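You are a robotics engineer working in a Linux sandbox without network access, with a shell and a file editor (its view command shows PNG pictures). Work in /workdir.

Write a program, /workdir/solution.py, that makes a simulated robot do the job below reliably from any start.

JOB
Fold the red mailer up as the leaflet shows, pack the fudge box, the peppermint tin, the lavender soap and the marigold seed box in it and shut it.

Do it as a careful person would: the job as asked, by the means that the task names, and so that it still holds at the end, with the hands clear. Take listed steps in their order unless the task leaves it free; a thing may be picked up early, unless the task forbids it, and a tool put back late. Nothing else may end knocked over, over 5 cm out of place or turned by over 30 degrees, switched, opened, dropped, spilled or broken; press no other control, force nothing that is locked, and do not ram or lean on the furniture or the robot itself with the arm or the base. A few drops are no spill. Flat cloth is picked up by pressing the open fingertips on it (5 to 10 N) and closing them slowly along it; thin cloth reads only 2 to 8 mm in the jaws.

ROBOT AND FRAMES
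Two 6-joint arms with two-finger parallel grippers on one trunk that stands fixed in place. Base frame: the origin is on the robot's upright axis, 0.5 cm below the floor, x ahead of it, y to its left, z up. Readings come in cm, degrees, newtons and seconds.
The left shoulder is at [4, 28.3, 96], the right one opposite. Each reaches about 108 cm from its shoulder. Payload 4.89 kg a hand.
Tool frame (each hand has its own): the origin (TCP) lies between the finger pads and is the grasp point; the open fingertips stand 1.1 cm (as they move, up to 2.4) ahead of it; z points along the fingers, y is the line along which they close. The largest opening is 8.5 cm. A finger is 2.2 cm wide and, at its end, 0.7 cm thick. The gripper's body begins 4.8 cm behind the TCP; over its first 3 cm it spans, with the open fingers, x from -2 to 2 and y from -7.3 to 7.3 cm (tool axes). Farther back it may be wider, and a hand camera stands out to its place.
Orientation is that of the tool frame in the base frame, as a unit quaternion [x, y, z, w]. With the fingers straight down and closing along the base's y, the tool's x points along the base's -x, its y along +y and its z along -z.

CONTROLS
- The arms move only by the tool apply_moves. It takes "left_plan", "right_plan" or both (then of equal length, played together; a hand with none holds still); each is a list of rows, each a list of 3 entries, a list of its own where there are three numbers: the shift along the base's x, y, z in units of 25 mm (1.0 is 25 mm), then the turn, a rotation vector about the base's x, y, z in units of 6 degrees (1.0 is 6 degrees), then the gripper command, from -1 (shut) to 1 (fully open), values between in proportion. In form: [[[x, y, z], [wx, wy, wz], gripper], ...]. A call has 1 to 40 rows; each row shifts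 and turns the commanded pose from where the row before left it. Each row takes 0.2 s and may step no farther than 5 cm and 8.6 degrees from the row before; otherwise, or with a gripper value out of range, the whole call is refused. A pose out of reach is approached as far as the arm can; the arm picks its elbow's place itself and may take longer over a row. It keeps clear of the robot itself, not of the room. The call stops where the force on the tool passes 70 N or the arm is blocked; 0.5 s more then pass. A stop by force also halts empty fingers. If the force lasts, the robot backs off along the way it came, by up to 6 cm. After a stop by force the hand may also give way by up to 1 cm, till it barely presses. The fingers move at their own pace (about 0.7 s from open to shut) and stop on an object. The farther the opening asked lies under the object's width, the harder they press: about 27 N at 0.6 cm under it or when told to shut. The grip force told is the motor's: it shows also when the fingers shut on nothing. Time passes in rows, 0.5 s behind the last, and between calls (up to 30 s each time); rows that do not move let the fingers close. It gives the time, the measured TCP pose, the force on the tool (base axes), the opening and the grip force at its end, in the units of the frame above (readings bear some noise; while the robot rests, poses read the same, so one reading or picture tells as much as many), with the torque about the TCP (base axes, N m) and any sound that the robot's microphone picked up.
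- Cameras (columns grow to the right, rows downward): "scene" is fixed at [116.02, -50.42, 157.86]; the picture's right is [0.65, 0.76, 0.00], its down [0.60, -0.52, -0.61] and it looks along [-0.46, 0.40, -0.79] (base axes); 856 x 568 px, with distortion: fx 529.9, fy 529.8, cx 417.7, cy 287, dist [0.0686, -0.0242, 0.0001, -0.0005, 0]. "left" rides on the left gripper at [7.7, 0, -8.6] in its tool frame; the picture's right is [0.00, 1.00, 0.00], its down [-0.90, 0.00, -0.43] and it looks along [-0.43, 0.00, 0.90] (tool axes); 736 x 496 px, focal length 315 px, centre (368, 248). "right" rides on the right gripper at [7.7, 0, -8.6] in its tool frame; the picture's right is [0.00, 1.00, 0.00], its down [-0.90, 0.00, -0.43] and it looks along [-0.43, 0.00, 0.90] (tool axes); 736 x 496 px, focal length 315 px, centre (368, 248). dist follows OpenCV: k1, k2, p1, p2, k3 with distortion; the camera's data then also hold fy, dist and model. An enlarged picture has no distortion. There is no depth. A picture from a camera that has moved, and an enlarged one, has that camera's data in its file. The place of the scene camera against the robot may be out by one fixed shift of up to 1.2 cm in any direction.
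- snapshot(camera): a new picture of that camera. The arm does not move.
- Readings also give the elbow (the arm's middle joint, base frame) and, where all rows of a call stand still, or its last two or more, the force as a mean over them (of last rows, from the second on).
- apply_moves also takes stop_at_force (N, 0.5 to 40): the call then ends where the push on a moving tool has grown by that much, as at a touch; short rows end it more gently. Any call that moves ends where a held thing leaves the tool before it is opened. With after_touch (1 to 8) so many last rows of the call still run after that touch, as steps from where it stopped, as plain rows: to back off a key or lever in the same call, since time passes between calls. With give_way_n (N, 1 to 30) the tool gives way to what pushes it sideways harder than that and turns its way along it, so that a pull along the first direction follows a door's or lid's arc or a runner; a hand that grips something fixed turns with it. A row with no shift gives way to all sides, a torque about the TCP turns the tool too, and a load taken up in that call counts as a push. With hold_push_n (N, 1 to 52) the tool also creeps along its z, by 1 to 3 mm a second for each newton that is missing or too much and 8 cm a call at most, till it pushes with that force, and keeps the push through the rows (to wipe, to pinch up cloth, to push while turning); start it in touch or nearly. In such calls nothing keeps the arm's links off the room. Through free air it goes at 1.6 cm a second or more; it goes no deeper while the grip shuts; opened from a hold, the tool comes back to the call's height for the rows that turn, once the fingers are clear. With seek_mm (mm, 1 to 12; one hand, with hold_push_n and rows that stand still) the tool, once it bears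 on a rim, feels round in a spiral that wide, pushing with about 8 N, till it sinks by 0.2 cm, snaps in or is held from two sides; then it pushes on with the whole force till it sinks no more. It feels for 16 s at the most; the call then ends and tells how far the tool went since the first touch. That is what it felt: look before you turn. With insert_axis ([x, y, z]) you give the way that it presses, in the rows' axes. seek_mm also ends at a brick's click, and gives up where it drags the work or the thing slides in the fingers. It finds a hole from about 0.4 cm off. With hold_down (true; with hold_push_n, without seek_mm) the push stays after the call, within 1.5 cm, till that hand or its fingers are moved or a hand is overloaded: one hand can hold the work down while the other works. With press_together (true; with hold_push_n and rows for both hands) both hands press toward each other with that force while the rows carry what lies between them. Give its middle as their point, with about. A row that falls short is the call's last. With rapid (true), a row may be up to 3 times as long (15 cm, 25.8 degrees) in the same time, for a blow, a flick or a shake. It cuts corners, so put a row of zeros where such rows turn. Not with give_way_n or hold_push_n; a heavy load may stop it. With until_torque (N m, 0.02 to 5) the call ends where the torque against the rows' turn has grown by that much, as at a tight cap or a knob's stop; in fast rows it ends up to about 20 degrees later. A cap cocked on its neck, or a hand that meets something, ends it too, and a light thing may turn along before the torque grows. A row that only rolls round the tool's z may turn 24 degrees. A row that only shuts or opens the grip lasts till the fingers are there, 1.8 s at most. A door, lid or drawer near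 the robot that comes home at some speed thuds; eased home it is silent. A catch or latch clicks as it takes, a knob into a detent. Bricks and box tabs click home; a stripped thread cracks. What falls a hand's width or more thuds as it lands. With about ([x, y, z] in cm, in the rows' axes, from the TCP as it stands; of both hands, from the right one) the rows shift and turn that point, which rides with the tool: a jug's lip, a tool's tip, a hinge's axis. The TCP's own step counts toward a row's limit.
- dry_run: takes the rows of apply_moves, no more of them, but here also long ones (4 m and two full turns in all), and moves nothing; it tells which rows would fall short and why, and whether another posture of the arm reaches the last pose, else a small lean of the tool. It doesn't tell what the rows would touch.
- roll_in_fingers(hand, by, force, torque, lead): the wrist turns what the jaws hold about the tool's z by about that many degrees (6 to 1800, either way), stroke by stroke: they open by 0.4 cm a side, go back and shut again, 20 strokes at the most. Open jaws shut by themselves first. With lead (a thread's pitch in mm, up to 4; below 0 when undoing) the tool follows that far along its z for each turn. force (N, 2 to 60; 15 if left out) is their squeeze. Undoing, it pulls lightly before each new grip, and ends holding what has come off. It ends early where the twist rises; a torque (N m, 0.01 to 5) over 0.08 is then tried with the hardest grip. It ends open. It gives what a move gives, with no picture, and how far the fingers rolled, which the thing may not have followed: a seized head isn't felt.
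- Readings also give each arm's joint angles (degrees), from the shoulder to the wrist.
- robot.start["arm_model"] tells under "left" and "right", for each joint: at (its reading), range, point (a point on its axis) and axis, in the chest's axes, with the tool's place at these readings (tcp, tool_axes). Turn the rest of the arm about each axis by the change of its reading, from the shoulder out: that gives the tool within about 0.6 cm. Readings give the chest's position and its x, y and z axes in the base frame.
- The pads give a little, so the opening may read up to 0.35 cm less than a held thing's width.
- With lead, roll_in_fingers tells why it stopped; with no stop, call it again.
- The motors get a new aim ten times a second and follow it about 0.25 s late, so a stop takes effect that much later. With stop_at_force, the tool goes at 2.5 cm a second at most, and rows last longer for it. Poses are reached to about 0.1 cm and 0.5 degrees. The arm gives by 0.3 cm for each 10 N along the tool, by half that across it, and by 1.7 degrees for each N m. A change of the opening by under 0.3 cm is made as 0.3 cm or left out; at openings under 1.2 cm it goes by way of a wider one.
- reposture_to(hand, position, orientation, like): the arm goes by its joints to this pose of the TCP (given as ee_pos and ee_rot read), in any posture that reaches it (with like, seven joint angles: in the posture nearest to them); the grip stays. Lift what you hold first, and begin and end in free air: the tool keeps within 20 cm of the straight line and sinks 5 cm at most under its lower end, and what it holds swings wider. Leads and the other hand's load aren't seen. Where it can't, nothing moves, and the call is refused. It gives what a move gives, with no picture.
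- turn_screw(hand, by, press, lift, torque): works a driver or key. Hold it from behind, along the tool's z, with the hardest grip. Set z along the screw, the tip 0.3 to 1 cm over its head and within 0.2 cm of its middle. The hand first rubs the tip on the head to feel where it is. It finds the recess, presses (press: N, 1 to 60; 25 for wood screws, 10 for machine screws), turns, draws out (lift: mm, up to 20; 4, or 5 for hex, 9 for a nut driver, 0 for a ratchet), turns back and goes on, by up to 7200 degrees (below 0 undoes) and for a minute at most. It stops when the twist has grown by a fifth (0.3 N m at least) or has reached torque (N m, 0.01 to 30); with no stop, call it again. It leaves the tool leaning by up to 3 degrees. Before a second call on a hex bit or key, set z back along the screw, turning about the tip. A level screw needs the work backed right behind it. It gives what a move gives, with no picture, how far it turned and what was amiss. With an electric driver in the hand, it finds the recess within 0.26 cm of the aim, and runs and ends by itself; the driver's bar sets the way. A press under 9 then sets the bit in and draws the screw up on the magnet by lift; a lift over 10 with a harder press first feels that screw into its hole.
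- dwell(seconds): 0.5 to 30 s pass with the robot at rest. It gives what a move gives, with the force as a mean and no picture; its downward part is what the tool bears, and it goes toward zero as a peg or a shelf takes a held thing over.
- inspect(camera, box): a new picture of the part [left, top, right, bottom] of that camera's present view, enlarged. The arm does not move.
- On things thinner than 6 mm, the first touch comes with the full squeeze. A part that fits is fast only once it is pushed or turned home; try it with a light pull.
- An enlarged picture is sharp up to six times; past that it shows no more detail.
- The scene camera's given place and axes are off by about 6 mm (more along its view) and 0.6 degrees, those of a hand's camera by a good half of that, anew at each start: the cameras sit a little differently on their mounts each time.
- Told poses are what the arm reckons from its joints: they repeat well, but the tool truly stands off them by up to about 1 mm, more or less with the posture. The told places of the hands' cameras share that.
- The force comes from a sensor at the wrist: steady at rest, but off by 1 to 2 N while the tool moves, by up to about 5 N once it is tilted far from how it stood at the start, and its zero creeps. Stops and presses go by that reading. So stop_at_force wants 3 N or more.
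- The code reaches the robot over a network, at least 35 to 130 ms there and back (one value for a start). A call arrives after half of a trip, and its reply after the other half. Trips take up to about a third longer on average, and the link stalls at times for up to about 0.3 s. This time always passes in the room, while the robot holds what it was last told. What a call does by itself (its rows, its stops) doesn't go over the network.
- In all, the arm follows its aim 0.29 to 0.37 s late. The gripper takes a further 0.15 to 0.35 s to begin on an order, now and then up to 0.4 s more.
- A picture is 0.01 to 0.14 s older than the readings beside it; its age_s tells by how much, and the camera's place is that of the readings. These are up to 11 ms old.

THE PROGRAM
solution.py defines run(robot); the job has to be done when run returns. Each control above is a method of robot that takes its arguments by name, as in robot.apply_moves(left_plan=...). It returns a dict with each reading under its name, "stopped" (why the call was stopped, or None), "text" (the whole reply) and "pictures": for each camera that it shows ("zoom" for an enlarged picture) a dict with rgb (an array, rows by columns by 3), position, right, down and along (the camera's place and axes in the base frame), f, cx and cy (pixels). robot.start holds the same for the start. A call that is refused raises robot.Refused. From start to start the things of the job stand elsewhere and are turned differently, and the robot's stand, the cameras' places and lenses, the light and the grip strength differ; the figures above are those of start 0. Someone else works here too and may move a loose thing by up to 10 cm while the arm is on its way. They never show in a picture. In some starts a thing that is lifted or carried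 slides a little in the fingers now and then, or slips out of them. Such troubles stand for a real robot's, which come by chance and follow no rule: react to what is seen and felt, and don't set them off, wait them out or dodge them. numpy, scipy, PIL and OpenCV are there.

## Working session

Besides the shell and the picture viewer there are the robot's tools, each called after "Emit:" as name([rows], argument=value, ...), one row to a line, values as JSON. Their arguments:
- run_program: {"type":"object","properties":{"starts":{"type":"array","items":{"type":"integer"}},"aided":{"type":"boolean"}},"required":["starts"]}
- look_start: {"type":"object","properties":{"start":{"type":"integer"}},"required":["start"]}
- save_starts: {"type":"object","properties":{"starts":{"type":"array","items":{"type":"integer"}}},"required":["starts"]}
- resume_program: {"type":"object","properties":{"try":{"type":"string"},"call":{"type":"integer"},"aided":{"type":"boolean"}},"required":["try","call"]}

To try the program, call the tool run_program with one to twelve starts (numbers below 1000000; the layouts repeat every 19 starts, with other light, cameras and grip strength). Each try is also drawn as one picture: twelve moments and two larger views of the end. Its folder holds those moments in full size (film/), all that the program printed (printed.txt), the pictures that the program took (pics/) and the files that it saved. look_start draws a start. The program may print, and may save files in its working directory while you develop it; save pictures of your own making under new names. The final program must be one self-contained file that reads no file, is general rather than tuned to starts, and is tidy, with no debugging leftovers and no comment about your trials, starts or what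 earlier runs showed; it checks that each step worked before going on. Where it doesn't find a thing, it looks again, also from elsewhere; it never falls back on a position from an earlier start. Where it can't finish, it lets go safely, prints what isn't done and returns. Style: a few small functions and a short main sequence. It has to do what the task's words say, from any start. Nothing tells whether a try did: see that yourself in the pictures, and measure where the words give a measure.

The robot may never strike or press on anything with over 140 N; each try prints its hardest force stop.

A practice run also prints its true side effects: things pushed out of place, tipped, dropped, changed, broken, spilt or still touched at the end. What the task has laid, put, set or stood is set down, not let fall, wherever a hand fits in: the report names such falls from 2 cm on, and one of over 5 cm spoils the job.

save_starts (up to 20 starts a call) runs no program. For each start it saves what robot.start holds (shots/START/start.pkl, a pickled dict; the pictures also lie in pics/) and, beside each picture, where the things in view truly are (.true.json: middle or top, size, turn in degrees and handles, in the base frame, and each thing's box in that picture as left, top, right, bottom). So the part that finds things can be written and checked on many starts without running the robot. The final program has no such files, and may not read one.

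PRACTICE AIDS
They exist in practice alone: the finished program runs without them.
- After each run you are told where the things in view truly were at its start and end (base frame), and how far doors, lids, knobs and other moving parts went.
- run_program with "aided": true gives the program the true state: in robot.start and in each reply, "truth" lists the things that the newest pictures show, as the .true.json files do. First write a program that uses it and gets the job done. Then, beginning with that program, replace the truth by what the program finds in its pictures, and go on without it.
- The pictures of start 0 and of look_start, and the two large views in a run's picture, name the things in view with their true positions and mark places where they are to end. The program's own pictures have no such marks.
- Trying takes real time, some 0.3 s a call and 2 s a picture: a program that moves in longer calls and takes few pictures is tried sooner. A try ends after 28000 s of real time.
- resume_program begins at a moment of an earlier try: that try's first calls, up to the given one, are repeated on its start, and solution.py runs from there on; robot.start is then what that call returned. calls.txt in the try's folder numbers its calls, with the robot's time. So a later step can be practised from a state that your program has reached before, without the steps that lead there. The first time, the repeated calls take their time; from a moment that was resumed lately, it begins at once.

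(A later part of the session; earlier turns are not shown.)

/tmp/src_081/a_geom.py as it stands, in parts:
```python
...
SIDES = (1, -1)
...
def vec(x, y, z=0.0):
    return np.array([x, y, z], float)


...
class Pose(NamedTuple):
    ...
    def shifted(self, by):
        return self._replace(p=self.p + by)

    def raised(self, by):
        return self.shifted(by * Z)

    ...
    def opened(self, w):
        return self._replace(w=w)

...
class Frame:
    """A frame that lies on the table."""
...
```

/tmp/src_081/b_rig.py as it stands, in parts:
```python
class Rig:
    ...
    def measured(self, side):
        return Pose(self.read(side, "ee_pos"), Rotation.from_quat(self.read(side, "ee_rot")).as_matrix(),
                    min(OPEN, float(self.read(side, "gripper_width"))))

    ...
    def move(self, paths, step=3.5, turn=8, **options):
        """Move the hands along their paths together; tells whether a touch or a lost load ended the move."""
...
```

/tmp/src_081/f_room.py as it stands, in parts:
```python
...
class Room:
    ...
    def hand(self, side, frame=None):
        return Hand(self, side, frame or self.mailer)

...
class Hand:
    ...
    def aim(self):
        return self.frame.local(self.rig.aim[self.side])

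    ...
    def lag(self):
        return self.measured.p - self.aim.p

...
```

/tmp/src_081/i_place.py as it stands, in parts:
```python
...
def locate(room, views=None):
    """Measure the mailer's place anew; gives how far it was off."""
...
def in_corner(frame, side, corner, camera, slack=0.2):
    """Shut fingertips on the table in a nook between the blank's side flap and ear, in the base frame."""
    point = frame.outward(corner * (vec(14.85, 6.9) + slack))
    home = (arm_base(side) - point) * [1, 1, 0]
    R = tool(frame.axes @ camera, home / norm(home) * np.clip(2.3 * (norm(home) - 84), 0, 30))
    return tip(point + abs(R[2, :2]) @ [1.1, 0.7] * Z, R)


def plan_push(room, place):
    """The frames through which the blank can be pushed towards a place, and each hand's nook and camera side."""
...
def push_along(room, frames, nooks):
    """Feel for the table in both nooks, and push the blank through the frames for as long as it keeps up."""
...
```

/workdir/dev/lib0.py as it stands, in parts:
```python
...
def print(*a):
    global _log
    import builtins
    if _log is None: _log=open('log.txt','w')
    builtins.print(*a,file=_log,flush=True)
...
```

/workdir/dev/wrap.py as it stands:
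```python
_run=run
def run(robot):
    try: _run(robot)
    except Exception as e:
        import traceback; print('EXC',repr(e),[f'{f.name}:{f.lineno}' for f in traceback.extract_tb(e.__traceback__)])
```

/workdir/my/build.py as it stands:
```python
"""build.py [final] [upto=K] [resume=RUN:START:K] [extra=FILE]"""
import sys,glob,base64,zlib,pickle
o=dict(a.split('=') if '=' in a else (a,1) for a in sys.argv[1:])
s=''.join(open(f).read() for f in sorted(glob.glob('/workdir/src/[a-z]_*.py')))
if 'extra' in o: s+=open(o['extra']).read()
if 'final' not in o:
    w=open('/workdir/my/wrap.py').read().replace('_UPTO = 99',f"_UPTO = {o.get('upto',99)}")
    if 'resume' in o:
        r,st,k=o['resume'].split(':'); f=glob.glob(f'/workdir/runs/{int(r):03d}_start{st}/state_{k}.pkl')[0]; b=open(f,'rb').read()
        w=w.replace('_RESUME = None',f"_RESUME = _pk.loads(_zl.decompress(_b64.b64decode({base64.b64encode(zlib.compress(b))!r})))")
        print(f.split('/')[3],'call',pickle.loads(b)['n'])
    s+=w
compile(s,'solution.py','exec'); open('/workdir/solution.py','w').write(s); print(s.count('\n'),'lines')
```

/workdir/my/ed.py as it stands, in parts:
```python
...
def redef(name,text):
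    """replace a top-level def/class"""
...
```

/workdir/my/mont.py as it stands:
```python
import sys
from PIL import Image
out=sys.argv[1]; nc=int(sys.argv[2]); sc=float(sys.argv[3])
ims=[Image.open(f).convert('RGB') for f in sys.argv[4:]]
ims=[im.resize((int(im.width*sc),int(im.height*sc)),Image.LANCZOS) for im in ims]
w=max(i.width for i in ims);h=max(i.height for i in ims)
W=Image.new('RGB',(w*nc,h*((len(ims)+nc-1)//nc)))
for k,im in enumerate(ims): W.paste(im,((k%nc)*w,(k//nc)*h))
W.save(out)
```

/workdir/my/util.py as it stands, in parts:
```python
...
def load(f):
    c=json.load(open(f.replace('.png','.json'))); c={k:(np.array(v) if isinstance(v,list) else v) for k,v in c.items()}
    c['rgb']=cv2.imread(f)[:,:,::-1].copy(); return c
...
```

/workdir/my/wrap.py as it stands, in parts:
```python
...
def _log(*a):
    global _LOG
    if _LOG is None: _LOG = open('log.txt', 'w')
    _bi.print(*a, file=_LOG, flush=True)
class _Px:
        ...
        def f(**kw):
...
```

```bash
cd /workdir; cat my/wrap.py; cat my/tr.sh; ls runs/083_start203 runs/082_start203; sed -n 55,72p runs/083_start203/calls.txt | cut -c1-300
```

```text
# ======== dev wrapper
import pickle as _pk, traceback as _tb, builtins as _bi, time as _tm, base64 as _b64, zlib as _zl
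np.set_printoptions(precision=1, suppress=True, linewidth=200)
_LOG = None
def _log(*a):
    global _LOG
    if _LOG is None: _LOG = open('log.txt', 'w')
    _bi.print(*a, file=_LOG, flush=True)
class _Px:
    def __init__(s, r): s.r = r; s.Refused = r.Refused; s.start = r.start; s.n = 0; s.T = {}; s.old = {}; s.t = 0; s.np = 0; s.see(r.start)
    def see(s, r):
        for t in r.get('truth', []):
            n = t['name'].replace('red mailer ', ''); s.T[n] = t
            if n in GOODS or 'leaflet' in n:
                c = np.array(t['centre']); o = s.old.setdefault(n, c)
                if norm(c - o) > .4:
                    s.old[n] = c
                    if not any(w in _where() for w in ('set_down', 'pack', 'squeeze')) and not (_R.rig.load and _R.rig.load.good.name == n): _log('  MOVED', s.n, _where(), n, c - o)
        s.t = r.get('time_s', s.t)
    def __getattr__(s, k):
        def f(**kw):
            r = getattr(s.r, k)(**kw); s.n += 1; s.see(r); s.np += k == 'snapshot'
            if r.get('stopped') and 'stop_at_force' not in kw: _log('  STOP', s.n, _where(), r['stopped'][:60])
            for l in r['text'].split('\n'):
                if l.startswith('heard'): _log('  ', s.n, _where(), l[:60])
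            if k not in ('snapshot', 'inspect'):
                with open('trace.txt', 'a') as o:
                    m = _R.mailer or WORLD
                    _bi.print(s.n, _where(), *[f"{h[0]}{m.inward(np.array(r[h+'_ee_pos']))} F{(np.array(r[h+'_ft_force'])@m.axes).round().astype(int)} w{r[h+'_gripper_width']}"+(f" g{r[h+'_grasp_force']:.0f}" if r[h+'_grasp_force']>.5 else '') for h in ('left', 'right')], _err(), _ang('tr'), file=o)
            return r
        return f
def _where(): return '/'.join(f.name for f in _tb.extract_stack() if f.name[0] not in '_<' and f.name not in ('f', 'g', 'go', 'move', 'run', 'carry_out') and f.filename == _where.__code__.co_filename)
def _err():
    t = _P.T.get('red mailer'); m = _R.mailer
    if not t or not m: return ''
    return f"e{(10*m.inward(np.array(t['centre'])-.15*Z)).round().astype(int)} {wrap(t['yaw']-m.yaw):.0f}" + (f" tilt{t['tilt']}" if t['tilt'] else '')
def _ang(key):
    out = []; old = _P.old.setdefault(key, {})
    for n, t in sorted(_P.T.items()):
        if 'now' in t and abs(t['now'] - old.get(n, 0)) > 1.9: old[n] = t['now']; out.append(''.join(x[0] for x in n.split()) + '=' + str(round(t['now'])))
    return ' '.join(out)
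def _hook(name, after):
    if name not in globals(): return
    fn = globals()[name]
    def g(*a, **k):
        r = fn(*a, **k); after(r, *a); return r
    globals()[name] = g
_N = [0]
def _good(r, room, views, name, *a):
    g = room.goods.get(name); t = _P.T.get(name)
    _log('  sight', f'p{_P.np}', name[:5], r, *([g.origin[:2], round(g.yaw)] if g else []), *([f"e{(10*g.inward(np.array(t['centre'])))[:2].round()} {(t['yaw']-g.yaw+90)%180-90:.0f} ds{g.size-t['size']} tilt{t['tilt']}"] if g and t else []))
_hook('fit_mailer', lambda r, *a: _N.__setitem__(0, r))
_hook('locate', lambda r, *a: _log('  loc', _P.n, f'p{_P.np}', _where().split('/', 1)[-1].replace('/approach',''), f'{r:.1f} n{_N[0]}', _err(), _ang('log')))
_hook('measure', lambda r, room, e, *a: e and _log('  meas', _P.n, f'p{_P.np}', *[f"{k if isinstance(k,str) else k[0]}:{round(room.mailer.angles[k])}" for k in e], '|', _ang('log')))
def _dump(r, room, e):
    if e: _pk.dump(dict(np=_P.np, e=e, aim={s: tuple(p) for s, p in room.rig.aim.items()}, errors=room.errors, mailer=vars(room.mailer), leaflet=vars(room.leaflet),
                        true={n: t['now'] for n, t in _P.T.items() if 'now' in t}), open(f'meas_{_P.n:03d}.pkl', 'wb'))
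_hook('measure', _dump)
_hook('sight', _good)
_hook('best_place', lambda r, *a: _log('  place', f'{r[0]:.0f}', r[1].origin[:2], round(r[1].yaw)))
_RESUME = None
_UPTO = 99
def _stage(k, title, fn):
    tried = []
    def g(room, *a):
        tried.append(1)
        if room.mailer and len(tried) == 1:
            _pk.dump(dict(k=k, n=_P.n, clicks=room.rig.clicks, aim={s: tuple(p) for s, p in room.rig.aim.items()}, errors=room.errors, table=room.table.astype(np.float32), ws=room.work_spot, mailer=vars(room.mailer),
                          leaflet=vars(room.leaflet), goods={n: vars(g) for n, g in room.goods.items()}), open(f'state_{k}.pkl', 'wb'))
        _log(f'#{k} {title} call {_P.n} t={_P.t:.0f}')
        try: fn(room, *a)
        except Trouble as e: _log('  TROUBLE', _P.n, e, [f.name for f in _tb.extract_tb(e.__traceback__)][1:]); raise
        if title.startswith('pack') and _P.start.get('truth'):
            n = title[12:]; rest(room, -1); _log('  inside', lies_inside(room, n, 1), room.mailer.inward(np.array(_P.T[n]['centre'])), _P.T[n]['tilt'])
    return g
_Room = Room
def Room(robot):
    global _R
    if _RESUME: robot.start = {**robot.r.dwell(seconds=.5), 'pictures': robot.r.snapshot(camera='scene')['pictures']}
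    _R = room = _Room(robot)
    if _RESUME:
        d = _RESUME; mk = lambda c, v: (o := c.__new__(c), o.__dict__.update(v))[0]
        room.rig.aim = {s: Pose(*p) for s, p in d['aim'].items()}; room.errors = d['errors']; room.table = d["table"]; room.work_spot = d["ws"]
        room.mailer = mk(Mailer, d['mailer']); room.leaflet = mk(Frame, d['leaflet']); room.goods = {n: mk(Good, v) for n, v in d['goods'].items()}
        _P.n = d['n'] + 2; room.rig.clicks = d.get('clicks', 0)
        if d.get('live'):
            room.look(); t = _P.T['red mailer']; room.mailer.origin[:2] = t['centre'][:2]; room.mailer.yaw = t['yaw']
            room.rig.aim = {s: (m := room.rig.measured(s)).opened(0 if room.rig.read(s, 'grasp_force') > 15 else m.w) for s in SIDES}
    return room
_run = run
def run(robot):
    global _P, stages
    _P = _Px(robot)
    _S = [(t, _stage(k, t, fn), *a) for k, (t, fn, *a) in enumerate(stages())][(_RESUME or {}).get('k', 0):_UPTO]; stages = lambda: _S
    globals()['print'] = lambda *a: (_log('PRINT', *a), _bi.print(*a))
    try: _run(_P)
    except Exception as e: _log('EXC', repr(e), [f'{f.name}:{f.lineno}' for f in _tb.extract_tb(e.__traceback__)])
    _log('END', _P.n, f't={_P.t:.0f}', _ang('end'))
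# tr.sh RUN START FROM TO
awk -v a=$3 -v b=$4 '$1>=a && $1<=b' /workdir/runs/$(printf %03d $1)_start$2/trace.txt | sed 's/  */ /g; s/\[ /[/g; s/ \]/]/g; s/_stage//; s/hold_at\///; s/approach\/travel/appr/; s/wait\/wait/wait/; s/[lr]\[[-0-9. ]* [34][0-9]\.[0-9]*\] F\[[-0-9 ]*\] w8\.[0-9]* //g; s/^\([0-9]*\) [a-z_\/]*\/\([a-z_]*\/[a-z_]*\) /\1 \2 /'
runs/082_start203:
calls.txt
film
film.png
pics
printed.txt
solution.py

runs/083_start203:
calls.txt
film
film.png
log.txt
meas_078.pkl
meas_129.pkl
meas_152.pkl
meas_177.pkl
meas_183.pkl
meas_213.pkl
meas_243.pkl
meas_272.pkl
meas_301.pkl
pics
printed.txt
solution.py
state_1.pkl
state_2.pkl
state_3.pkl
state_4.pkl
state_5.pkl
state_6.pkl
state_7.pkl
state_8.pkl
trace.txt
55 120.9 s snapshot
56 121.1 s snapshot
57 123.8 s apply_moves
58 125.0 s apply_moves
59 128.4 s apply_moves
60 128.5 s snapshot
61 128.8 s snapshot
62 129.0 s snapshot
63 132.3 s apply_moves
64 132.4 s snapshot
65 132.7 s snapshot
66 132.9 s snapshot
67 134.8 s apply_moves
68 136.3 s apply_moves
69 137.9 s apply_moves
70 139.6 s apply_moves
71 141.2 s apply_moves
72 145.4 s apply_moves
```

```bash
cd /workdir; sh my/tr.sh 083 203 52 70; cat src/a_geom.py
```

```text
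"""Fold the red mailer, pack the four goods in it and shut it.

Lengths are in cm and angles in degrees.  The mailer's frame has its origin on
the table under the middle of its floor, x to its right and y towards its lid.
A side is +1 for right and -1 for left, of the robot as well as of the mailer.
"""
import re
from contextlib import suppress
from functools import partial
from itertools import product
from typing import NamedTuple

import cv2
import numpy as np
from scipy import ndimage
from scipy.optimize import least_squares
from scipy.spatial import cKDTree
from scipy.spatial.transform import Rotation

X, Y, Z = np.eye(3)
SIDES = (1, -1)
NAME = {1: "right", -1: "left"}
OPEN = 8.5


class Trouble(Exception):
    """A step did not work."""


# ---------------------------------------------------------------- geometry

def vec(x, y, z=0.0):
    return np.array([x, y, z], float)


def norm(v):
    return np.linalg.norm(v, axis=-1)


def cos(angle):
    return np.cos(np.radians(angle))


def sin(angle):
    return np.sin(np.radians(angle))


def heading(angle):
    return vec(cos(angle), sin(angle))


def bearing(v):
    return np.degrees(np.arctan2(v[1], v[0]))


def wrap(angle):
    return (angle + 180) % 360 - 180


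def rot(axis, angle=1.0):
    return cv2.Rodrigues(np.radians(angle * axis))[0]


def grid(*axes):
    return np.stack(np.meshgrid(*axes, indexing="ij"), -1).reshape(-1, len(axes)).astype(float)


def shortfall(margin):
    """Cost of the margins that are below zero."""
    return np.minimum(margin, 0) ** 2


class Pose(NamedTuple):
    """Place, orientation and opening of a gripper."""
    p: np.ndarray
    R: np.ndarray
    w: float

    def shifted(self, by):
        return self._replace(p=self.p + by)

    def raised(self, by):
        return self.shifted(by * Z)

    def backed(self, by):
        return self.shifted(-by * self.R[:, 2])

    def opened(self, w):
        return self._replace(w=w)

    def swung(self, pivot, axis, angle):
        turn = rot(axis, angle)
        return Pose(pivot + turn @ (self.p - pivot), turn @ self.R, self.w)


def stacked(poses):
    """Many poses as one Pose of arrays."""
    return Pose(*(np.array(field, float) for field in zip(*poses)))


class Frame:
    """A frame that lies on the table."""

    def __init__(self, origin, yaw):
        self.origin, self.yaw = np.array(origin, float), yaw

    @property
    def axes(self):
        return rot(Z, self.yaw)

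    def outward(self, points):
        return points @ self.axes.T + self.origin

    def inward(self, points):
        return (points - self.origin) @ self.axes

    def world(self, pose):
        return Pose(self.outward(pose.p), self.axes @ pose.R, pose.w)

    def local(self, pose):
        return Pose(self.inward(pose.p), self.axes.T @ pose.R, pose.w)


def tool(camera, lean=vec(0, 0)):
    """Fingers down with the camera on the given side, then the wrist leaned over by `lean`."""
    return rot(np.cross(Z, lean)) @ np.column_stack([camera, np.cross(-Z, camera), -Z])


def tip_ahead(w):
    """How far the fingertips stand ahead of the TCP at an opening."""
    return np.sqrt(5.75 ** 2 - (w / 2 - 0.57) ** 2) - 3.3


def tip(point, R, w=0.0, edge=vec(0, 0), finger=vec(0, 0), back=0.0):
    """The pose that puts the fingertips at a point.

    `finger` picks the finger and `edge` the edge of its pad that lie in these
    directions; `back` moves the spot from the pad towards the finger's back.
    """
    spot = vec(1.1 * np.sign(edge @ R[:, 0]), (w / 2 + back) * np.sign(finger @ R[:, 1]), tip_ahead(w))
    return Pose(point - R @ spot, R, w)


def subdivide(start, path, step, turn):
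    """The path from `start` on, in steps no longer than `step` and `turn`."""
    steps = []
    for end in path:
        shift, twist = end.p - start.p, Rotation.from_matrix(end.R @ start.R.T).as_rotvec(degrees=True)
        count = max(1, int(np.ceil(max(norm(shift) / step, norm(twist) / turn))))
        steps += [Pose(start.p + shift * k / count, rot(twist, k / count) @ start.R, end.w)
                  for k in range(1, count + 1)]
        start = end
    return steps


# ---------------------------------------------------------------- the arms

def arm_base(side):
    return vec(6, -42 * side, 96)


def solve_arm(side, pose):
    """Elbow, forearm's end and both wrist points, and the room left to the arm's limits in cm."""
    def dot(a, b):
        return (a * b).sum(-1)

    mirror = vec(1, side, 1)
    x, z = pose.R[..., 0] * mirror, pose.R[..., 2] * mirror
    wrist = (pose.p - arm_base(side)) * mirror - 24.2 * z
    pan = np.arctan2(wrist[..., 1], wrist[..., 0]) - np.arcsin(np.minimum(1, 13.4 / norm(wrist[..., :2])))
    out = np.stack([np.cos(pan), np.sin(pan), 0 * pan], -1)
    across = np.cross(Z, out)
    link = np.cross(z, across)
    link /= norm(link)[..., None] + 1e-9
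    knuckle = wrist - 10 * link
    span = np.hypot(dot(knuckle, out), knuckle[..., 2])
    bend = np.arccos(np.clip((span ** 2 - 42.5 ** 2 - 39.2 ** 2) / (2 * 42.5 * 39.2), -1, 1))
    lift = (np.arctan2(dot(knuckle, out), knuckle[..., 2])
            - np.arctan2(39.2 * np.sin(bend), 42.5 + 39.2 * np.cos(bend)))
    pitch = np.degrees(lift + bend + np.arctan2(link[..., 2], dot(link, out)))
    swing = np.degrees(np.arcsin(np.clip(dot(z, across), -1, 1)))
    roll = np.degrees(np.arctan2(dot(np.cross(x, link), z), -dot(link, x)))
    elbow = 42.5 * (np.sin(lift)[..., None] * out + np.cos(lift)[..., None] * Z)
    spare = np.min([81.7 - span, span - 15, (268 - pitch) / 3, (pitch + 60) / 3,
                    (80 - abs(swing)) / 3, (172 - abs(roll)) / 3], 0)
    points = (elbow, knuckle - 12.7 * across, knuckle, wrist)
    return [p * mirror + arm_base(side) for p in points], spare


def trunk_gap(points):
    """How far these points are from the plate that carries the arms, and from the mast on it."""
    return np.minimum(norm(np.maximum(points[..., ::2] - [17, 80], 0)), norm(points[..., :2] - [-7, 0]) - 3)


def arm_balls(side, pose):
    """Centres and radii of balls that cover arm and hand, and the room left to the arm's limits."""
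    (elbow, end, knuckle, wrist), spare = solve_arm(side, pose)
    balls = [(elbow + (end - elbow) * part, 5) for part in np.linspace(0, 1, 6)]
    balls += [((end + knuckle) / 2, 4.5), (knuckle, 6), (wrist, 6)]
    w, ahead = pose.w, tip_ahead(pose.w)
    hand = [(0, 0, -17, 4.2), (0, 0, -13, 4.2), (0, 0, -9.5, 4), (8.3, 0, -9.8, 2.2), (5, 0, -10, 1.7),
            (-4.5, 0, -9, 1.9)]
    for k in SIDES:
        hand += [(0, k * (w / 2 + 0.35), ahead - 0.9, 0.9), (0, k * (w / 2 + 1), ahead - 3.2, 1.4),
                 (0, k * (w / 3 + 2.4), -3.5, 1.9), (0, k * (w / 8 + 4.3), -6.2, 2.1)]
    for *place, radius in hand:
        balls.append((pose.p + sum(pose.R[..., k] * np.asarray(place[k])[..., None] for k in range(3)), radius))
    centres, radii = np.stack([centre for centre, _ in balls], -2), np.array([radius for _, radius in balls])
    return centres, radii, np.minimum(spare, 2 * (trunk_gap(centres) - radii).min(-1))


def hides(side, pose, eye, rays):
    """Which of the rays from an eye run into an arm."""
    centres, radii, _ = arm_balls(side, pose)
    centres = np.vstack([np.linspace(arm_base(side), centres[0], 6) + 7 * side * Y, centres]) - eye
    tangents = np.sqrt(np.maximum(norm(centres) ** 2 - (1.3 * np.r_[[9] * 6, radii]) ** 2, 0))
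    return (rays / norm(rays)[..., None] @ centres.T > tangents)[..., norm(centres) > 2.5].any(-1)


def arm_gap(poses):
    """The distance between the two arms."""
    (right, radii, _), (left, _, _) = (arm_balls(side, poses[side]) for side in SIDES)
    return (norm(right[..., None, :] - left[..., None, :, :]) - radii - radii[:, None]).min((-2, -1))

my/tr.sh: line 2: printf: 083: invalid octal number
awk: fatal: cannot open file `/workdir/runs/000_start203/trace.txt' for reading: No such file or directory
```

```bash
cd /workdir; sh my/tr.sh 83 203 30 82 | cut -c1-260; sed -n 1,40p runs/083_start203/log.txt | cut -c1-200; ls runs/083_start203/pics | sed -n 25,50p
```

```text
30 move_aside/set_down r[29.9 -17.5 3.] F[0 1 -1] w4.91 e[-1 1 0] -0 
31 move_aside/set_down r[29.9 -17.6 6.] F[0 1 -1] w4.91 e[-1 1 0] -0 
32 move_aside/set_down r[29.9 -17.6 6.5] F[1 1 -1] w4.91 e[-1 1 0] -0 
33 pick_up/travel r[-20.4 18.5 12.6] F[0 1 0] w8.53 e[-1 1 0] -0 
34 travel/wait r[-20.4 18.5 12.7] F[0 0 0] w8.53 e[-1 1 0] -0 
36 pick_up/travel r[-21.8 20.1 7.] F[0 1 0] w8.53 e[-1 1 0] -0 
37 travel/wait r[-21.8 20.1 7.] F[0 0 0] w8.53 e[-1 1 0] -0 
38 move_aside/pick_up r[-21.8 20.1 3.] F[0 0 0] w6.6 e[-1 1 0] -0 
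39 pick_up/squeeze_firmly r[-21.8 20. 3.] F[0 1 0] w4.21 g43 e[-1 1 0] -0 
40 squeeze_firmly/wait r[-21.8 20. 3.] F[0 1 0] w4.21 g44 e[-1 1 0] -0 
41 move_aside/pick_up r[-21.8 20. 4.4] F[0 1 -1] w4.21 g44 e[-1 1 0] -0 
42 set_down/travel r[-29.6 25.8 4.4] F[0 1 -1] w4.21 g43 e[-1 1 0] -0 
43 travel/wait r[-29.6 25.8 4.5] F[0 0 -1] w4.21 g43 e[-1 1 0] -0 
44 move_aside/set_down r[-29.5 25.9 3.] F[0 1 0] w4.21 g43 e[-1 1 0] -0 
45 move_aside/set_down r[-29.5 25.9 3.] F[0 1 -1] w5.28 e[-1 1 0] -0 
46 move_aside/set_down r[-29.5 25.9 5.9] F[0 1 -1] w5.28 e[-1 1 0] -0 
47 move_aside/set_down r[-29.6 25.9 6.5] F[0 1 0] w5.28 e[-1 1 0] -0 
48 rest/travel e[-1 1 0] -0 
49 travel/wait e[-1 1 0] -0 
50 push_blank/travel r[15.7 -7.8 5.5] F[0 0 0] w0.0 g54 e[-1 1 0] -0 
51 travel/wait r[15.7 -7.8 5.5] F[0 1 0] w0.0 g54 e[-1 1 0] -0 
52 push_blank/travel l[-15.8 7.8 5.3] F[0 0 0] w0.0 g59 r[15.7 -7.8 5.5] F[0 1 0] w0.0 g55 e[-1 1 0] -0 
53 travel/wait l[-15.8 7.8 5.4] F[0 0 0] w0.0 g59 r[15.7 -7.8 5.5] F[0 0 0] w0.0 g54 e[-1 1 0] -0 
57 push_along/follow l[-15.7 7.8 2.5] F[2 -2 7] w0.0 g60 r[15.8 -7.7 2.5] F[2 2 7] w0.0 g55 e[0 1 0] -0 
58 push_along/follow l[-15.1 7.1 2.4] F[-1 2 3] w0.0 g59 r[15.1 -7. 2.5] F[0 0 -1] w0.0 g54 e[0 1 0] -0 
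59 push_along/follow l[-12.8 5.1 2.4] F[-1 -1 2] w0.0 g59 r[20.1 11.2 2.5] F[1 -1 1] w0.0 g64 e[34 79 0] 35 
63 push_along/follow l[-13.3 -1.4 2.4] F[-1 -1 4] w0.0 g59 r[19.4 4.9 2.5] F[4 -5 6] w0.0 g64 e[27 14 0] 35 
67 push_along/follow l[-16.3 4.3 2.5] F[-1 0 1] w0.0 g59 r[15.9 -4.1 2.5] F[1 0 -1] w0.0 g54 e[-1 -4 0] 12 
68 let_go l[-16.4 4.5 2.5] F[-4 1 1] w0.0 g60 r[16. -4.2 2.5] F[4 -1 1] w2.0 e[-3 -4 0] 12 
69 let_go l[-16.3 4.4 2.5] F[-2 1 0] w0.0 g59 r[16. -4.1 8.5] F[2 -1 -1] w2.0 e[-5 -4 30] 12 tilt9 lbe=-3 low=2 rfe=5
70 let_go l[-16.2 4.5 2.5] F[0 1 0] w2.0 r[16. -4.1 8.5] F[0 -1 -1] w2.0 e[10 -4 0] 10 lbe=1 rfe=3
71 let_go l[-16.2 4.5 8.5] F[0 0 -1] w2.0 r[16. -4.1 8.5] F[0 0 0] w2.0 e[10 -4 0] 10 
72 rest/travel l[-16.2 4.5 8.5] F[0 0 -1] w2.0 e[10 -4 0] 10 
73 travel/wait l[-16.2 4.5 8.5] F[0 0 -1] w2.0 e[10 -4 0] 10 
74 rest/travel e[10 -4 0] 10 
75 travel/wait e[10 -4 0] 10 
79 calibrate/travel r[-2.8 -7.5 19.4] F[1 -1 -1] w0.0 g59 e[1 1 0] -0 
80 travel/wait r[-2.8 -7.5 19.4] F[0 0 -1] w0.0 g59 e[1 1 0] -0 
82 calibrate/travel r[9.9 0.8 19.5] F[0 -1 0] w0.0 g59 e[1 1 0] -0 
#0 finding the things call 0 t=0
  loc 12 p6 feel_table 0.1 n646 e[-1  1  2] -0 
  sight p6 fudge True [ 31.9 -17.5] 96 e[2. 1.] 2 ds[-0.8 -0.5 -0.1] tilt0
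  sight p6 peppe True [41.7 -6.9] 6 e[-4. -0.] -2 ds[-0.4 -0.1  0.1] tilt0
  sight p6 laven True [ 86.8 -11.4] 129 e[-3. -2.] 1 ds[-0.4 -0.1  0. ] tilt0
  sight p6 marig True [96.8  0.1] 260 e[-1.  4.] 1 ds[-0.2  0.1  0.1] tilt0
#1 the front wall call 17 t=36
  place 13 [60.  -2.3] -63
  place 15 [60.  -4.3] -93
  place 15 [52.  -2.3] -69
  place 13 [60.  -2.3] -63
  sight p7 peppe True [41.2 -6.9] 4 e[ 1. -1.] 0 ds[-0.8 -0.1  0.1] tilt0
  sight p8 laven True [ 87.1 -11.3] 131 e[-1.  1.] -1 ds[-0.7 -0.2 -0. ] tilt0
  loc 56 p11 push_blank 0.2 n299 e[0 1 0] -0 
  loc 62 p14 push_blank/push_along 0.5 n283 e[-1  1  0] -1 
  loc 66 p17 push_blank/push_along 0.5 n257 e[0 2 0] -0 
  STOP 67 front_stage/push_blank/push_along/follow stopped in row 4 (right hand): the force on the tool passed 
  TROUBLE 67 an arm was held up: stopped in row 4 (right hand): the force on the tool passed its limit at 104 N (the readings are from after the stop); the commanded pose is now the measured one ['fro
  loc 78 p20 measure 2.9 n806 e[1 1 0] -0 rfe=3
  meas 78 p20 front:0 | 
#1 the front wall call 78 t=153
  place 1 [58.2 -6.4] -90
  place 6 [58.2 -6.4] -90
  place 10 [54.2 -2.4] -72
  place 1 [58.2 -6.4] -90
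  loc 97 p27 calibrate 0.0 n804 e[1 1 0] -0 
  loc 103 p31 press 0.0 n561 e[ 1 -1  0] -1 
  loc 110 p34 fold_front/get_under/pry 0.1 n413 e[1 0 0] -1 
  loc 129 p37 measure 0.2 n788 e[ 1 -1  0] 0 fw=89 lfe=-65 rfe=-33
  meas 129 p37 front:93 | 
#2 the back wall call 129 t=251
  place 5 [48.5 -8.4] -83
  place 4 [54.5 -2.4] -71
  place 4 [54.5 -2.4] -71
  loc 134 p40 hold_at/pinch 0.1 n654 e[1 0 0] 0 lfe=-33
  loc 152 p43 crease_back/measure 0.2 n163 e[ 1 -1  1] -0 bw=29
  meas 152 p43 back:30 | 
  loc 163 p46 fold_back/get_under 0.2 n174 e[-1  0  0] 0 
  loc 177 p49 measure 0.1 n280 e[-1 -1  0] 0 bw=92 fw=86 lbe=-61 rbe=-31
  meas 177 p49 back:90 | 
071_left.json
071_left.png
072_right.json
072_right.png
077_scene.json
077_scene.png
078_left.json
078_left.png
079_right.json
079_right.png
081_scene.json
081_scene.png
082_left.json
082_left.png
083_right.json
083_right.png
095_scene.json
095_scene.png
096_left.json
096_left.png
097_right.json
097_right.png
101_right.json
101_right.png
104_right.json
104_right.png
```

```bash
cd /workdir; ls runs/083_start203/pics | grep png | head -24; python3 - <<'E'
import pickle,numpy as np
d=pickle.load(open('runs/083_start203/state_1.pkl','rb'))
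print(d['mailer'],d['leaflet'],{k:v['origin'] for k,v in d['goods'].items()})
d=pickle.load(open('runs/083_start203/state_2.pkl','rb'))
print(d['mailer'],{k:v['origin'] for k,v in d['goods'].items()})
E
```

```text
000_left.png
000_right.png
000_scene.png
006_scene.png
007_left.png
008_right.png
012_scene.png
013_left.png
014_right.png
025_right.png
045_right.png
070_scene.png
071_left.png
072_right.png
077_scene.png
078_left.png
079_right.png
081_scene.png
082_left.png
083_right.png
095_scene.png
096_left.png
097_right.png
101_right.png
{'origin': array([61.99670711,  5.65026319, 73.50832192]), 'yaw': np.float64(-170.94477041137193), 'angles': {}} {'origin': array([71.        , 22.        , 73.31738058]), 'yaw': 0} {'fudge box': array([ 31.86395175, -17.48253709,  73.50832192]), 'peppermint tin': array([41.72759886, -6.92649976, 73.50832192]), 'lavender soap': array([ 86.76956407, -11.36599612,  73.50832192]), 'marigold seed box': array([9.68492081e+01, 8.34855135e-02, 7.35083219e+01])}
{'origin': array([58.48743323, -6.4262445 , 73.50744038]), 'yaw': np.float64(-89.28077476215304), 'angles': {'front': np.int64(93), ('front ear', 1): -33, ('front ear', -1): -33}} {'fudge box': array([ 31.86395175, -17.48253709,  73.50832192]), 'marigold seed box': array([9.68492081e+01, 8.34855135e-02, 7.35083219e+01]), 'peppermint tin': array([30.00680928, 18.99647891, 73.50832192]), 'lavender soap': array([ 95.98354169, -15.00827084,  73.50832192])}
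```

```bash
cd /workdir; P=runs/083_start203/pics; python3 my/mont.py /tmp/m.png 2 1 $P/081_scene.png $P/083_right.png $P/095_scene.png $P/079_right.png
```

```text
(no output)
```

View /tmp/m.png

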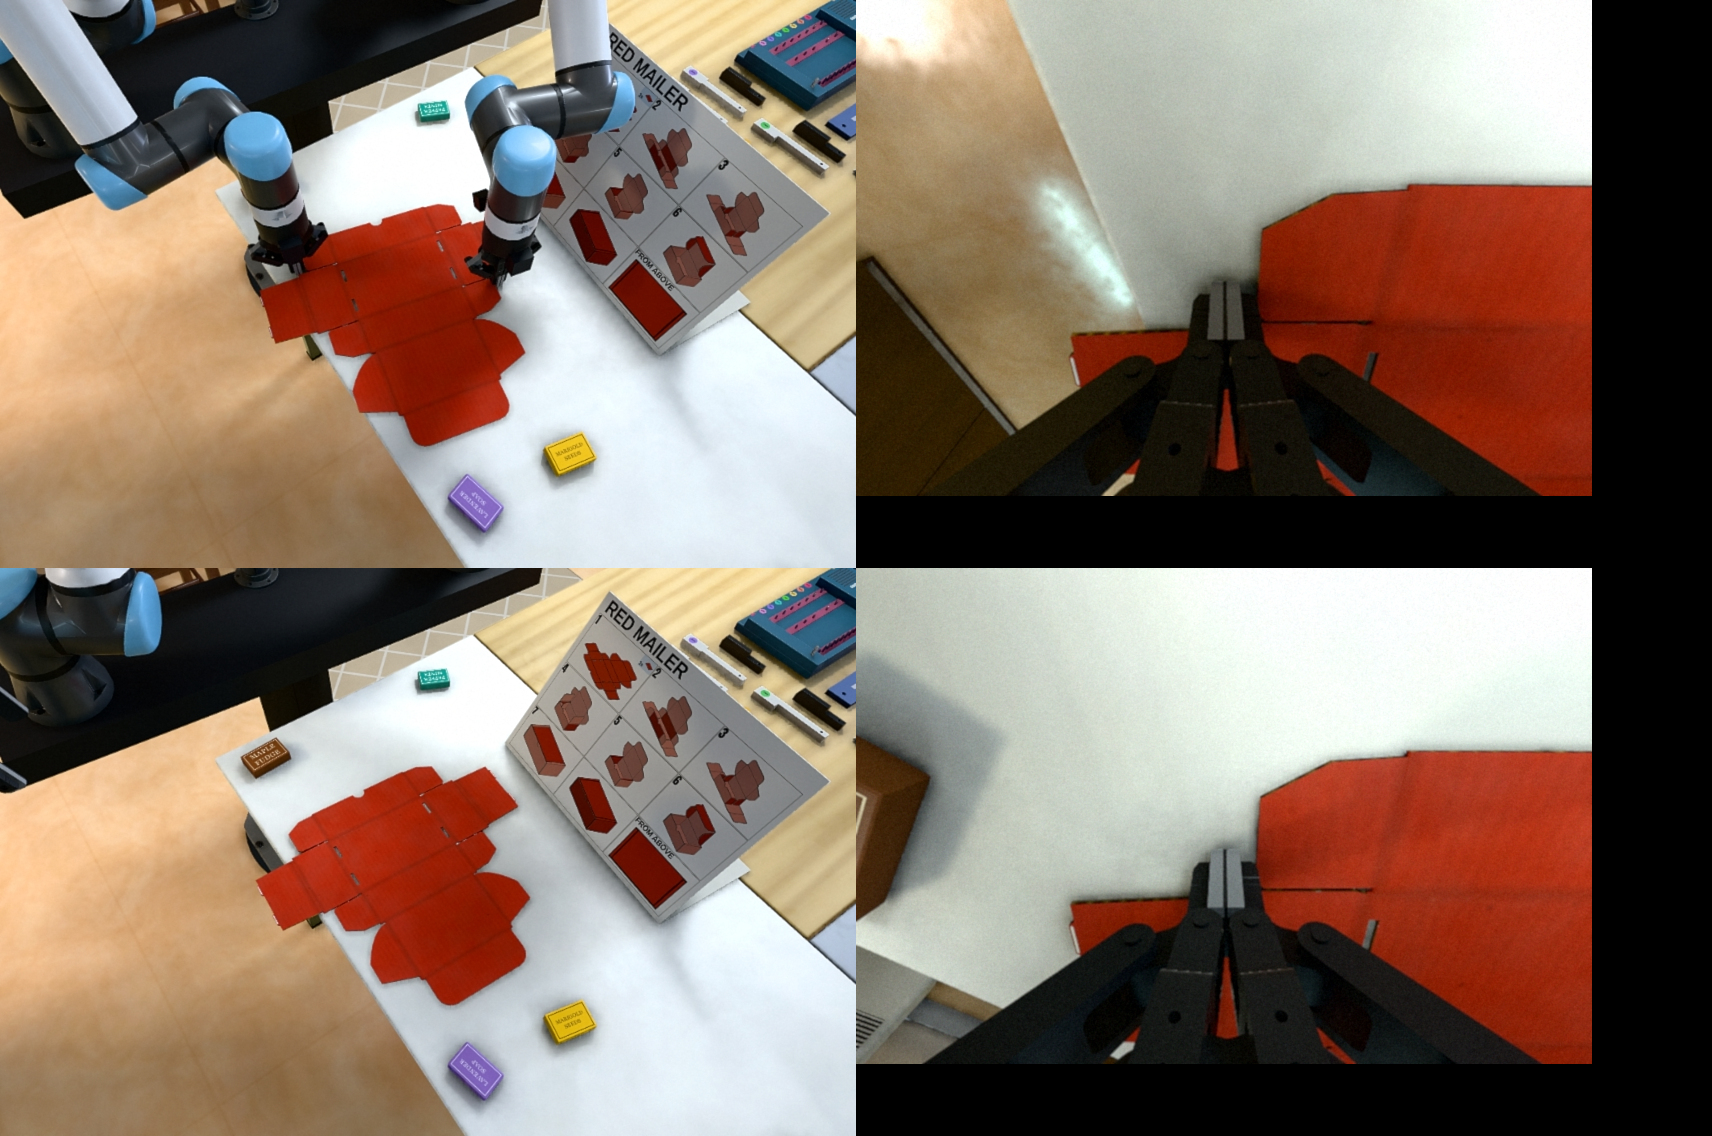

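```bash
cd /workdir; cat /tmp/x_probe.py; ls runs/083_start206 | head -30; cat my/ed.py; sed -n 1,30p src/c_model.py
```

```text
def probe(room):
    m = room.mailer; now = room.rig.measured(1); want = behind_side(1, 22, 15)
    R = now.R @ want.R.T; m.yaw = bearing(R[:, 0]); m.origin = now.p - m.axes @ want.p
    room.rig.aim = {1: now.opened(4.3), -1: m.world(front_grip(-1).raised(-0.3 if room.hand(-1).grip < 45 else 0))}
    hand = room.hand(1); go = hand.go
    def spy(*a, **k):
        r = go(*a, **k); room.look(); _log(_P.n, _err(), _ang('p')); return r
    hand.go = spy; room.look(); _log(_err(), _ang('p'))
    roll_side(hand)
    raise SystemError
def stages():
    yield "probe", probe, {}
calls.txt
film
film.png
log.txt
meas_068.pkl
meas_106.pkl
meas_131.pkl
meas_137.pkl
meas_167.pkl
meas_197.pkl
meas_226.pkl
meas_255.pkl
pics
printed.txt
solution.py
state_1.pkl
state_2.pkl
state_3.pkl
state_4.pkl
state_5.pkl
state_6.pkl
state_7.pkl
state_7b.pkl
state_8.pkl
trace.txt
import glob
def rep(a,b,count=1):
    hits=[f for f in sorted(glob.glob('/workdir/src/*.py')) if a in open(f).read()]
    n=sum(open(f).read().count(a) for f in hits)
    if count and n!=count: print('!! found',n,'of',repr(a[:70])); return
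    for f in hits:
        s=open(f).read(); open(f,'w').write(s.replace(a,b))
def redef(name,text):
    """replace a top-level def/class"""
    import re
    for f in sorted(glob.glob('/workdir/src/*.py')):
        s=open(f).read(); m=re.search(rf'^(def|class) {name}\b.*?(?=\n\n\n|\Z)',s,re.S|re.M)
        if m:
            t=text.strip('\n'); open(f,'w').write(s[:m.start()]+t+s[m.end()+(0 if t else 3):]); return
    print('!! no def',name)
# ---------------------------------------------------------------- the mailer

CARD = 0.3
HALF_DEPTH = 5.65
HALF_WIDTH = 9.33
WALL_TOP = 6.6
LID_HINGE = vec(0, HALF_DEPTH, 6.45)
LID_LENGTH = 10.97
WING_HINGE = 8.17
EARS_BENT_OUT = -33  # The side flaps push a wall's ears back while that wall is folded far over.


def die_cut():
    """Each panel's parent, a point on its crease, the crease's axis and its outline, lying flat."""
    def mirrored(half):
        return half + [(-x, y) for x, y in half[::-1]]

    ear = [(9, 5.88), (9, 11.63), (11.65, 11.45), (14.08, 10.05), (14.08, 6.27), (13.65, 5.88)]
    wing = [(8.2, 12.25), (9.05, 12.42), (9.9, 12.8), (10.7, 13.4), (11.6, 14.28), (12.5, 15.47),
            (13.38, 16.86), (13.38, 20.3), (8.17, 22.15)]
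    tuck = [(7.6, 22.92), (7.53, 26.45), (7.36, 27.2), (6.9, 27.85), (6.2, 28.3), (5.4, 28.45)]
    panels = {
        "floor": (None, (0, 0), X, mirrored([(9.33, -5.65), (9.33, 5.65)])),
        "front": ("floor", (0, -5.65), -X, mirrored([(9.05, -5.65), (9.05, -11.9)])),
        "back": ("floor", (0, 5.65), X, mirrored([(9.05, 5.65), (9.05, 11.95)])),
        "lid": ("back", (0, 11.95), X, mirrored([(8.2, 11.95), (8.17, 22.15), (8.03, 22.92)])),
        "tuck": ("lid", (0, 22.92), X, mirrored(tuck)),
    }
    for s in SIDES:
        for name, parent, crease, outline in (
```

```bash
cd /workdir; cat > /tmp/x_p2.py <<'E'

def probe(room):
    m = room.mailer
    room.rig.aim = {s: room.rig.measured(s).opened(0) for s in SIDES}
    place = Frame(m.origin + vec(-10, -8), m.yaw + 102)
    frames, nooks = plan_push(room, place)
    _log([(f.origin[:2].round(1).tolist(), round(f.yaw)) for f in frames[::3]], nooks)
    push_along(room, frames, nooks)
    raise SystemError
def stages():
    yield "x", probe, {}
    yield "probe", probe, {}
E
python3 my/build.py resume=83:203:1 extra=/tmp/x_p2.py
```

```text
083_start203 call 17
1989 lines
```

Emit:
resume_program(try="083_start203", call=56, aided=true)

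```text
start 203: the program ran to its end; ended at 190 s after 39 calls; force stops 1, the hardest at 70 N; side effects: gift fudge on the floor; picture: runs/091_start203/film.png
truly, at the start (base frame, cm): red mailer middle [62.1, 5.6, 73.7], turned -171.0 degrees; fudge box middle [31.7, -17.3, 74.6], turned 98.0 degrees; red mailer inside top [62.2, 5.2, 73.9], turned -171.0 degrees; peppermint tin middle [41.3, -7.0, 74.4], turned -176.0 degrees; lavender soap middle [87.1, -11.5, 74.5], turned 130.0 degrees; marigold seed box middle [97.3, 0.1, 74.5], turned 81.0 degrees; mailer leaflet middle [71.5, 31.5, 86.9], turned -1.0 degrees; red mailer right lid wing middle [54.5, -13.3, 73.7], turned to 0.0 degrees (shut 90.0, open 0.0); red mailer front wall middle [60.8, 14.3, 73.7], turned to 0.0 degrees (shut 90.0, open 0.0); red mailer left front ear middle [72.1, 16.0, 73.7], turned to -0.0 degrees (shut 90.0, open 0.0); red mailer tuck flap middle [66.2, -19.8, 73.7], turned to -0.0 degrees (shut 90.0, open 0.0); red mailer lid middle [64.9, -11.6, 73.7], turned to -0.0 degrees (shut 90.0, open 0.0); red mailer right back ear middle [52.2, -4.7, 73.7], turned to 0.0 degrees (shut 90.0, open 0.0); red mailer right front ear middle [49.4, 12.4, 73.7], turned to -0.0 degrees (shut 90.0, open 0.0); red mailer back wall middle [63.5, -3.1, 73.7], turned to -0.0 degrees (shut 90.0, open 0.0); red mailer left outer wall middle [74.5, 7.6, 73.7], turned to -0.0 degrees (shut 90.0, open 0.0)
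truly, at the end (base frame, cm): red mailer middle [44.4, -13.7, 73.7], turned 0.0 degrees; fudge box middle [18.2, -22.8, 1.8], turned -138.0 degrees; red mailer inside top [44.4, -13.3, 73.9], turned 0.0 degrees; peppermint tin middle [30.1, 19.2, 74.4], turned -111.0 degrees; lavender soap middle [96.0, -15.0, 74.5], turned -163.0 degrees; marigold seed box middle [97.3, 0.1, 74.5], turned 81.0 degrees; red mailer right back ear middle [55.9, -5.1, 73.7], turned to 0.1 degrees (shut 90.0, open 0.0); red mailer left front ear middle [32.9, -22.4, 73.8], turned to 0.6 degrees (shut 90.0, open 0.0); red mailer left wall top middle [28.4, -13.7, 73.7], turned to -0.1 degrees (shut 90.0, open 0.0); red mailer right wall top middle [60.4, -13.7, 73.7], turned to 0.2 degrees (shut 90.0, open 0.0); red mailer left inner wall middle [25.0, -13.7, 73.8], turned to 0.5 degrees (shut 90.0, open 0.0); red mailer right outer wall middle [56.9, -13.7, 73.7], turned to 0.0 degrees (shut 90.0, open 0.0); red mailer left outer wall middle [31.9, -13.7, 73.7], turned to 0.0 degrees (shut 90.0, open 0.0); red mailer right inner wall middle [63.8, -13.7, 73.8], turned to -0.2 degrees (shut 90.0, open 0.0); red mailer right lid wing middle [54.9, 3.8, 73.7], turned to 0.2 degrees (shut 90.0, open 0.0); red mailer back wall middle [44.4, -4.9, 73.7], turned to -0.1 degrees (shut 90.0, open 0.0)
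truly, parts that move: red mailer right lid wing turns from 90 (shut) to 0 (open) degrees: 0 at the start, 0 to 0.2 on the way, 0.2 at the end; red mailer front wall turns from 90 (shut) to 0 (open) degrees: 0 at the start, 0 to 0 on the way, -0 at the end; red mailer left front ear turns from 90 (shut) to 0 (open) degrees: -0 at the start, -0 to 0.6 on the way, 0.6 at the end; red mailer tuck flap turns from 90 (shut) to 0 (open) degrees: -0 at the start, -0 to -0 on the way, -0 at the end; red mailer lid turns from 90 (shut) to 0 (open) degrees: -0 at the start, -0 to -0 on the way, 0 at the end; red mailer right back ear turns from 90 (shut) to 0 (open) degrees: 0 at the start, 0 to 0.3 on the way, 0.1 at the end; red mailer right front ear turns from 90 (shut) to 0 (open) degrees: -0 at the start, -0 to 1.1 on the way, 0.1 at the end; red mailer back wall turns from 90 (shut) to 0 (open) degrees: -0 at the start, -0.1 to -0 on the way, -0.1 at the end
```

```bash
cd /workdir; head -8 runs/091_start203/log.txt | cut -c1-420; sh my/tr.sh 91 203 56 70 | cut -c1-200
```

```text
#1 probe call 19 t=121
[([62.0, 5.7], -171), ([59.6, 1.0], -154), ([57.3, -3.0], -137), ([55.4, -5.4], -120), ([53.8, -5.9], -103), ([52.7, -4.7], -86), ([52.0, -2.3], -69)] {1: (1, array([ 1., -1.,  0.]), array([-0., -1., -0.])), -1: (-1, array([-1.,  1., -0.]), array([-0., -1., -0.]))}
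  loc 25 p3 push_along 0.4 n270 e[0 1 0] -1 
  loc 29 p6 push_along 0.4 n236 e[-1  1  0] -0 
  STOP 30 probe/push_along/follow stopped in row 3 (right hand): the force on the tool passed 
  TROUBLE 30 an arm was held up: stopped in row 3 (right hand): the force on the tool passed its limit at 70 N (the readings are from after the stop); the commanded pose is now the measured one ['probe', 'push_along', 'follow', 'move']
#1 probe call 38 t=154
[([53.8, -5.7], -104), ([51.2, -7.4], -87), ([49.0, -9.2], -70), ([47.3, -10.8], -53), ([45.9, -12.1], -36), ([44.8, -13.1], -19), ([43.8, -13.7], -2)] {1: (1, array([1., 1., 0.]), array([-0., -1., -0.])), -1: (-1, array([-1., -1., -0.]), array([-0., -1., -0.]))}
56 probe/push_along l[-16.8 -7.1 8.3] F[0 0 0] w0.0 g59 r[15.4 7.5 8.6] F[0 -1 0] w0.0 g59 e[0 2 0] -1 
```

```bash
cd /workdir; python3 - <<'E'
import sys; sys.path.insert(0,'my')
from ed import *
redef('push_along','''
def push_along(room, frames, nooks):
    """Feel for the table in both nooks, and push the blank through the frames for as long as it keeps up."""
    def follow(way, slack, **options):
        return rig.move({side: [in_corner(frame, *nook, slack).raised(height[side]) for frame in way]
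                         for side, nook in nooks.items()}, step=0.5, **options)

    rig, mailer, height = room.rig, room.mailer, dict.fromkeys(SIDES, -0.3)
    follow([mailer], 0.9)
    # The fingertips only skim the table; pressed on it, they could stick.
    height = {side: height[side] + room.hand(side).lag[2] + 0.04 for side in SIDES}
    follow([mailer], 0.2)
    for part in np.array_split(frames, 1 + len(frames) // 7):
        stuck = follow(part, 0.2, stop_at_force=12)
        mailer.origin, mailer.yaw = part[-1].origin, part[-1].yaw
        if locate(room) > 3 or stuck:
            break
    rig.move({side: [rig.aim[side].shifted(mailer.axes @ corner / 2 + Z / 5)] for side, corner, _ in nooks.values()})
    rig.move({side: [rig.aim[side].raised(6)] for side in SIDES})
''')
E
sed -i 's/^    push_along(room, frames, nooks)/    try: push_along(room, frames, nooks); locate(room)\n    except Trouble as e: _log(e)/' /tmp/x_p2.py
python3 my/build.py resume=83:203:1 extra=/tmp/x_p2.py
```

```text
083_start203 call 17
1990 lines
```

Emit:
resume_program(try="083_start203", call=56, aided=true)

```text
start 203: the program ran to its end; ended at 141 s after 14 calls; force stops 0; side effects: none; picture: runs/092_start203/film.png
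truly, at the start (base frame, cm): red mailer middle [62.1, 5.6, 73.7], turned -171.0 degrees; fudge box middle [31.7, -17.3, 74.6], turned 98.0 degrees; red mailer inside top [62.2, 5.2, 73.9], turned -171.0 degrees; peppermint tin middle [41.3, -7.0, 74.4], turned -176.0 degrees; lavender soap middle [87.1, -11.5, 74.5], turned 130.0 degrees; marigold seed box middle [97.3, 0.1, 74.5], turned 81.0 degrees; mailer leaflet middle [71.5, 31.5, 86.9], turned -1.0 degrees; red mailer right lid wing middle [54.5, -13.3, 73.7], turned to 0.0 degrees (shut 90.0, open 0.0); red mailer front wall middle [60.8, 14.3, 73.7], turned to 0.0 degrees (shut 90.0, open 0.0); red mailer left front ear middle [72.1, 16.0, 73.7], turned to -0.0 degrees (shut 90.0, open 0.0); red mailer tuck flap middle [66.2, -19.8, 73.7], turned to -0.0 degrees (shut 90.0, open 0.0); red mailer lid middle [64.9, -11.6, 73.7], turned to -0.0 degrees (shut 90.0, open 0.0); red mailer right back ear middle [52.2, -4.7, 73.7], turned to 0.0 degrees (shut 90.0, open 0.0); red mailer right front ear middle [49.4, 12.4, 73.7], turned to -0.0 degrees (shut 90.0, open 0.0); red mailer back wall middle [63.5, -3.1, 73.7], turned to -0.0 degrees (shut 90.0, open 0.0); red mailer left outer wall middle [74.5, 7.6, 73.7], turned to -0.0 degrees (shut 90.0, open 0.0)
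truly, at the end (base frame, cm): red mailer middle [60.9, -0.9, 73.7], turned -142.0 degrees; fudge box middle [31.7, -17.3, 74.6], turned 98.0 degrees; red mailer inside top [61.2, -1.2, 73.9], turned -142.0 degrees; peppermint tin middle [30.1, 19.2, 74.4], turned -111.0 degrees; lavender soap middle [96.0, -15.0, 74.5], turned -163.0 degrees; marigold seed box middle [97.3, 0.1, 74.5], turned 81.0 degrees; red mailer left back ear middle [75.3, -0.7, 73.7], turned to -0.0 degrees (shut 90.0, open 0.0); red mailer left outer wall middle [70.8, 6.8, 73.7], turned to -0.0 degrees (shut 90.0, open 0.0); red mailer left wall top middle [73.6, 8.9, 73.7], turned to 0.1 degrees (shut 90.0, open 0.0); red mailer right inner wall middle [45.6, -12.7, 73.7], turned to 0.0 degrees (shut 90.0, open 0.0); red mailer right wall top middle [48.3, -10.7, 73.7], turned to -0.0 degrees (shut 90.0, open 0.0); red mailer right front ear middle [46.5, -1.1, 73.7], turned to 0.2 degrees (shut 90.0, open 0.0); red mailer left inner wall middle [76.3, 11.0, 73.7], turned to 0.0 degrees (shut 90.0, open 0.0); red mailer right outer wall middle [51.0, -8.5, 73.7], turned to 0.0 degrees (shut 90.0, open 0.0); red mailer left lid wing middle [79.9, -8.3, 73.7], turned to 0.0 degrees (shut 90.0, open 0.0); red mailer back wall middle [66.3, -7.9, 73.7], turned to 0.0 degrees (shut 90.0, open 0.0)
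truly, parts that move: red mailer right lid wing turns from 90 (shut) to 0 (open) degrees: 0 at the start, 0 to 0 on the way, 0 at the end; red mailer front wall turns from 90 (shut) to 0 (open) degrees: 0 at the start, 0 to 0 on the way, 0 at the end; red mailer left front ear turns from 90 (shut) to 0 (open) degrees: -0 at the start, -0 to -0 on the way, -0 at the end; red mailer tuck flap turns from 90 (shut) to 0 (open) degrees: -0 at the start, -0 to -0 on the way, -0 at the end; red mailer lid turns from 90 (shut) to 0 (open) degrees: -0 at the start, -0 to -0 on the way, -0 at the end; red mailer right back ear turns from 90 (shut) to 0 (open) degrees: 0 at the start, 0 to 0 on the way, 0 at the end; red mailer right front ear turns from 90 (shut) to 0 (open) degrees: -0 at the start, -0 to 0.2 on the way, 0.2 at the end; red mailer back wall turns from 90 (shut) to 0 (open) degrees: -0 at the start, -0 to -0 on the way, 0 at the end
```

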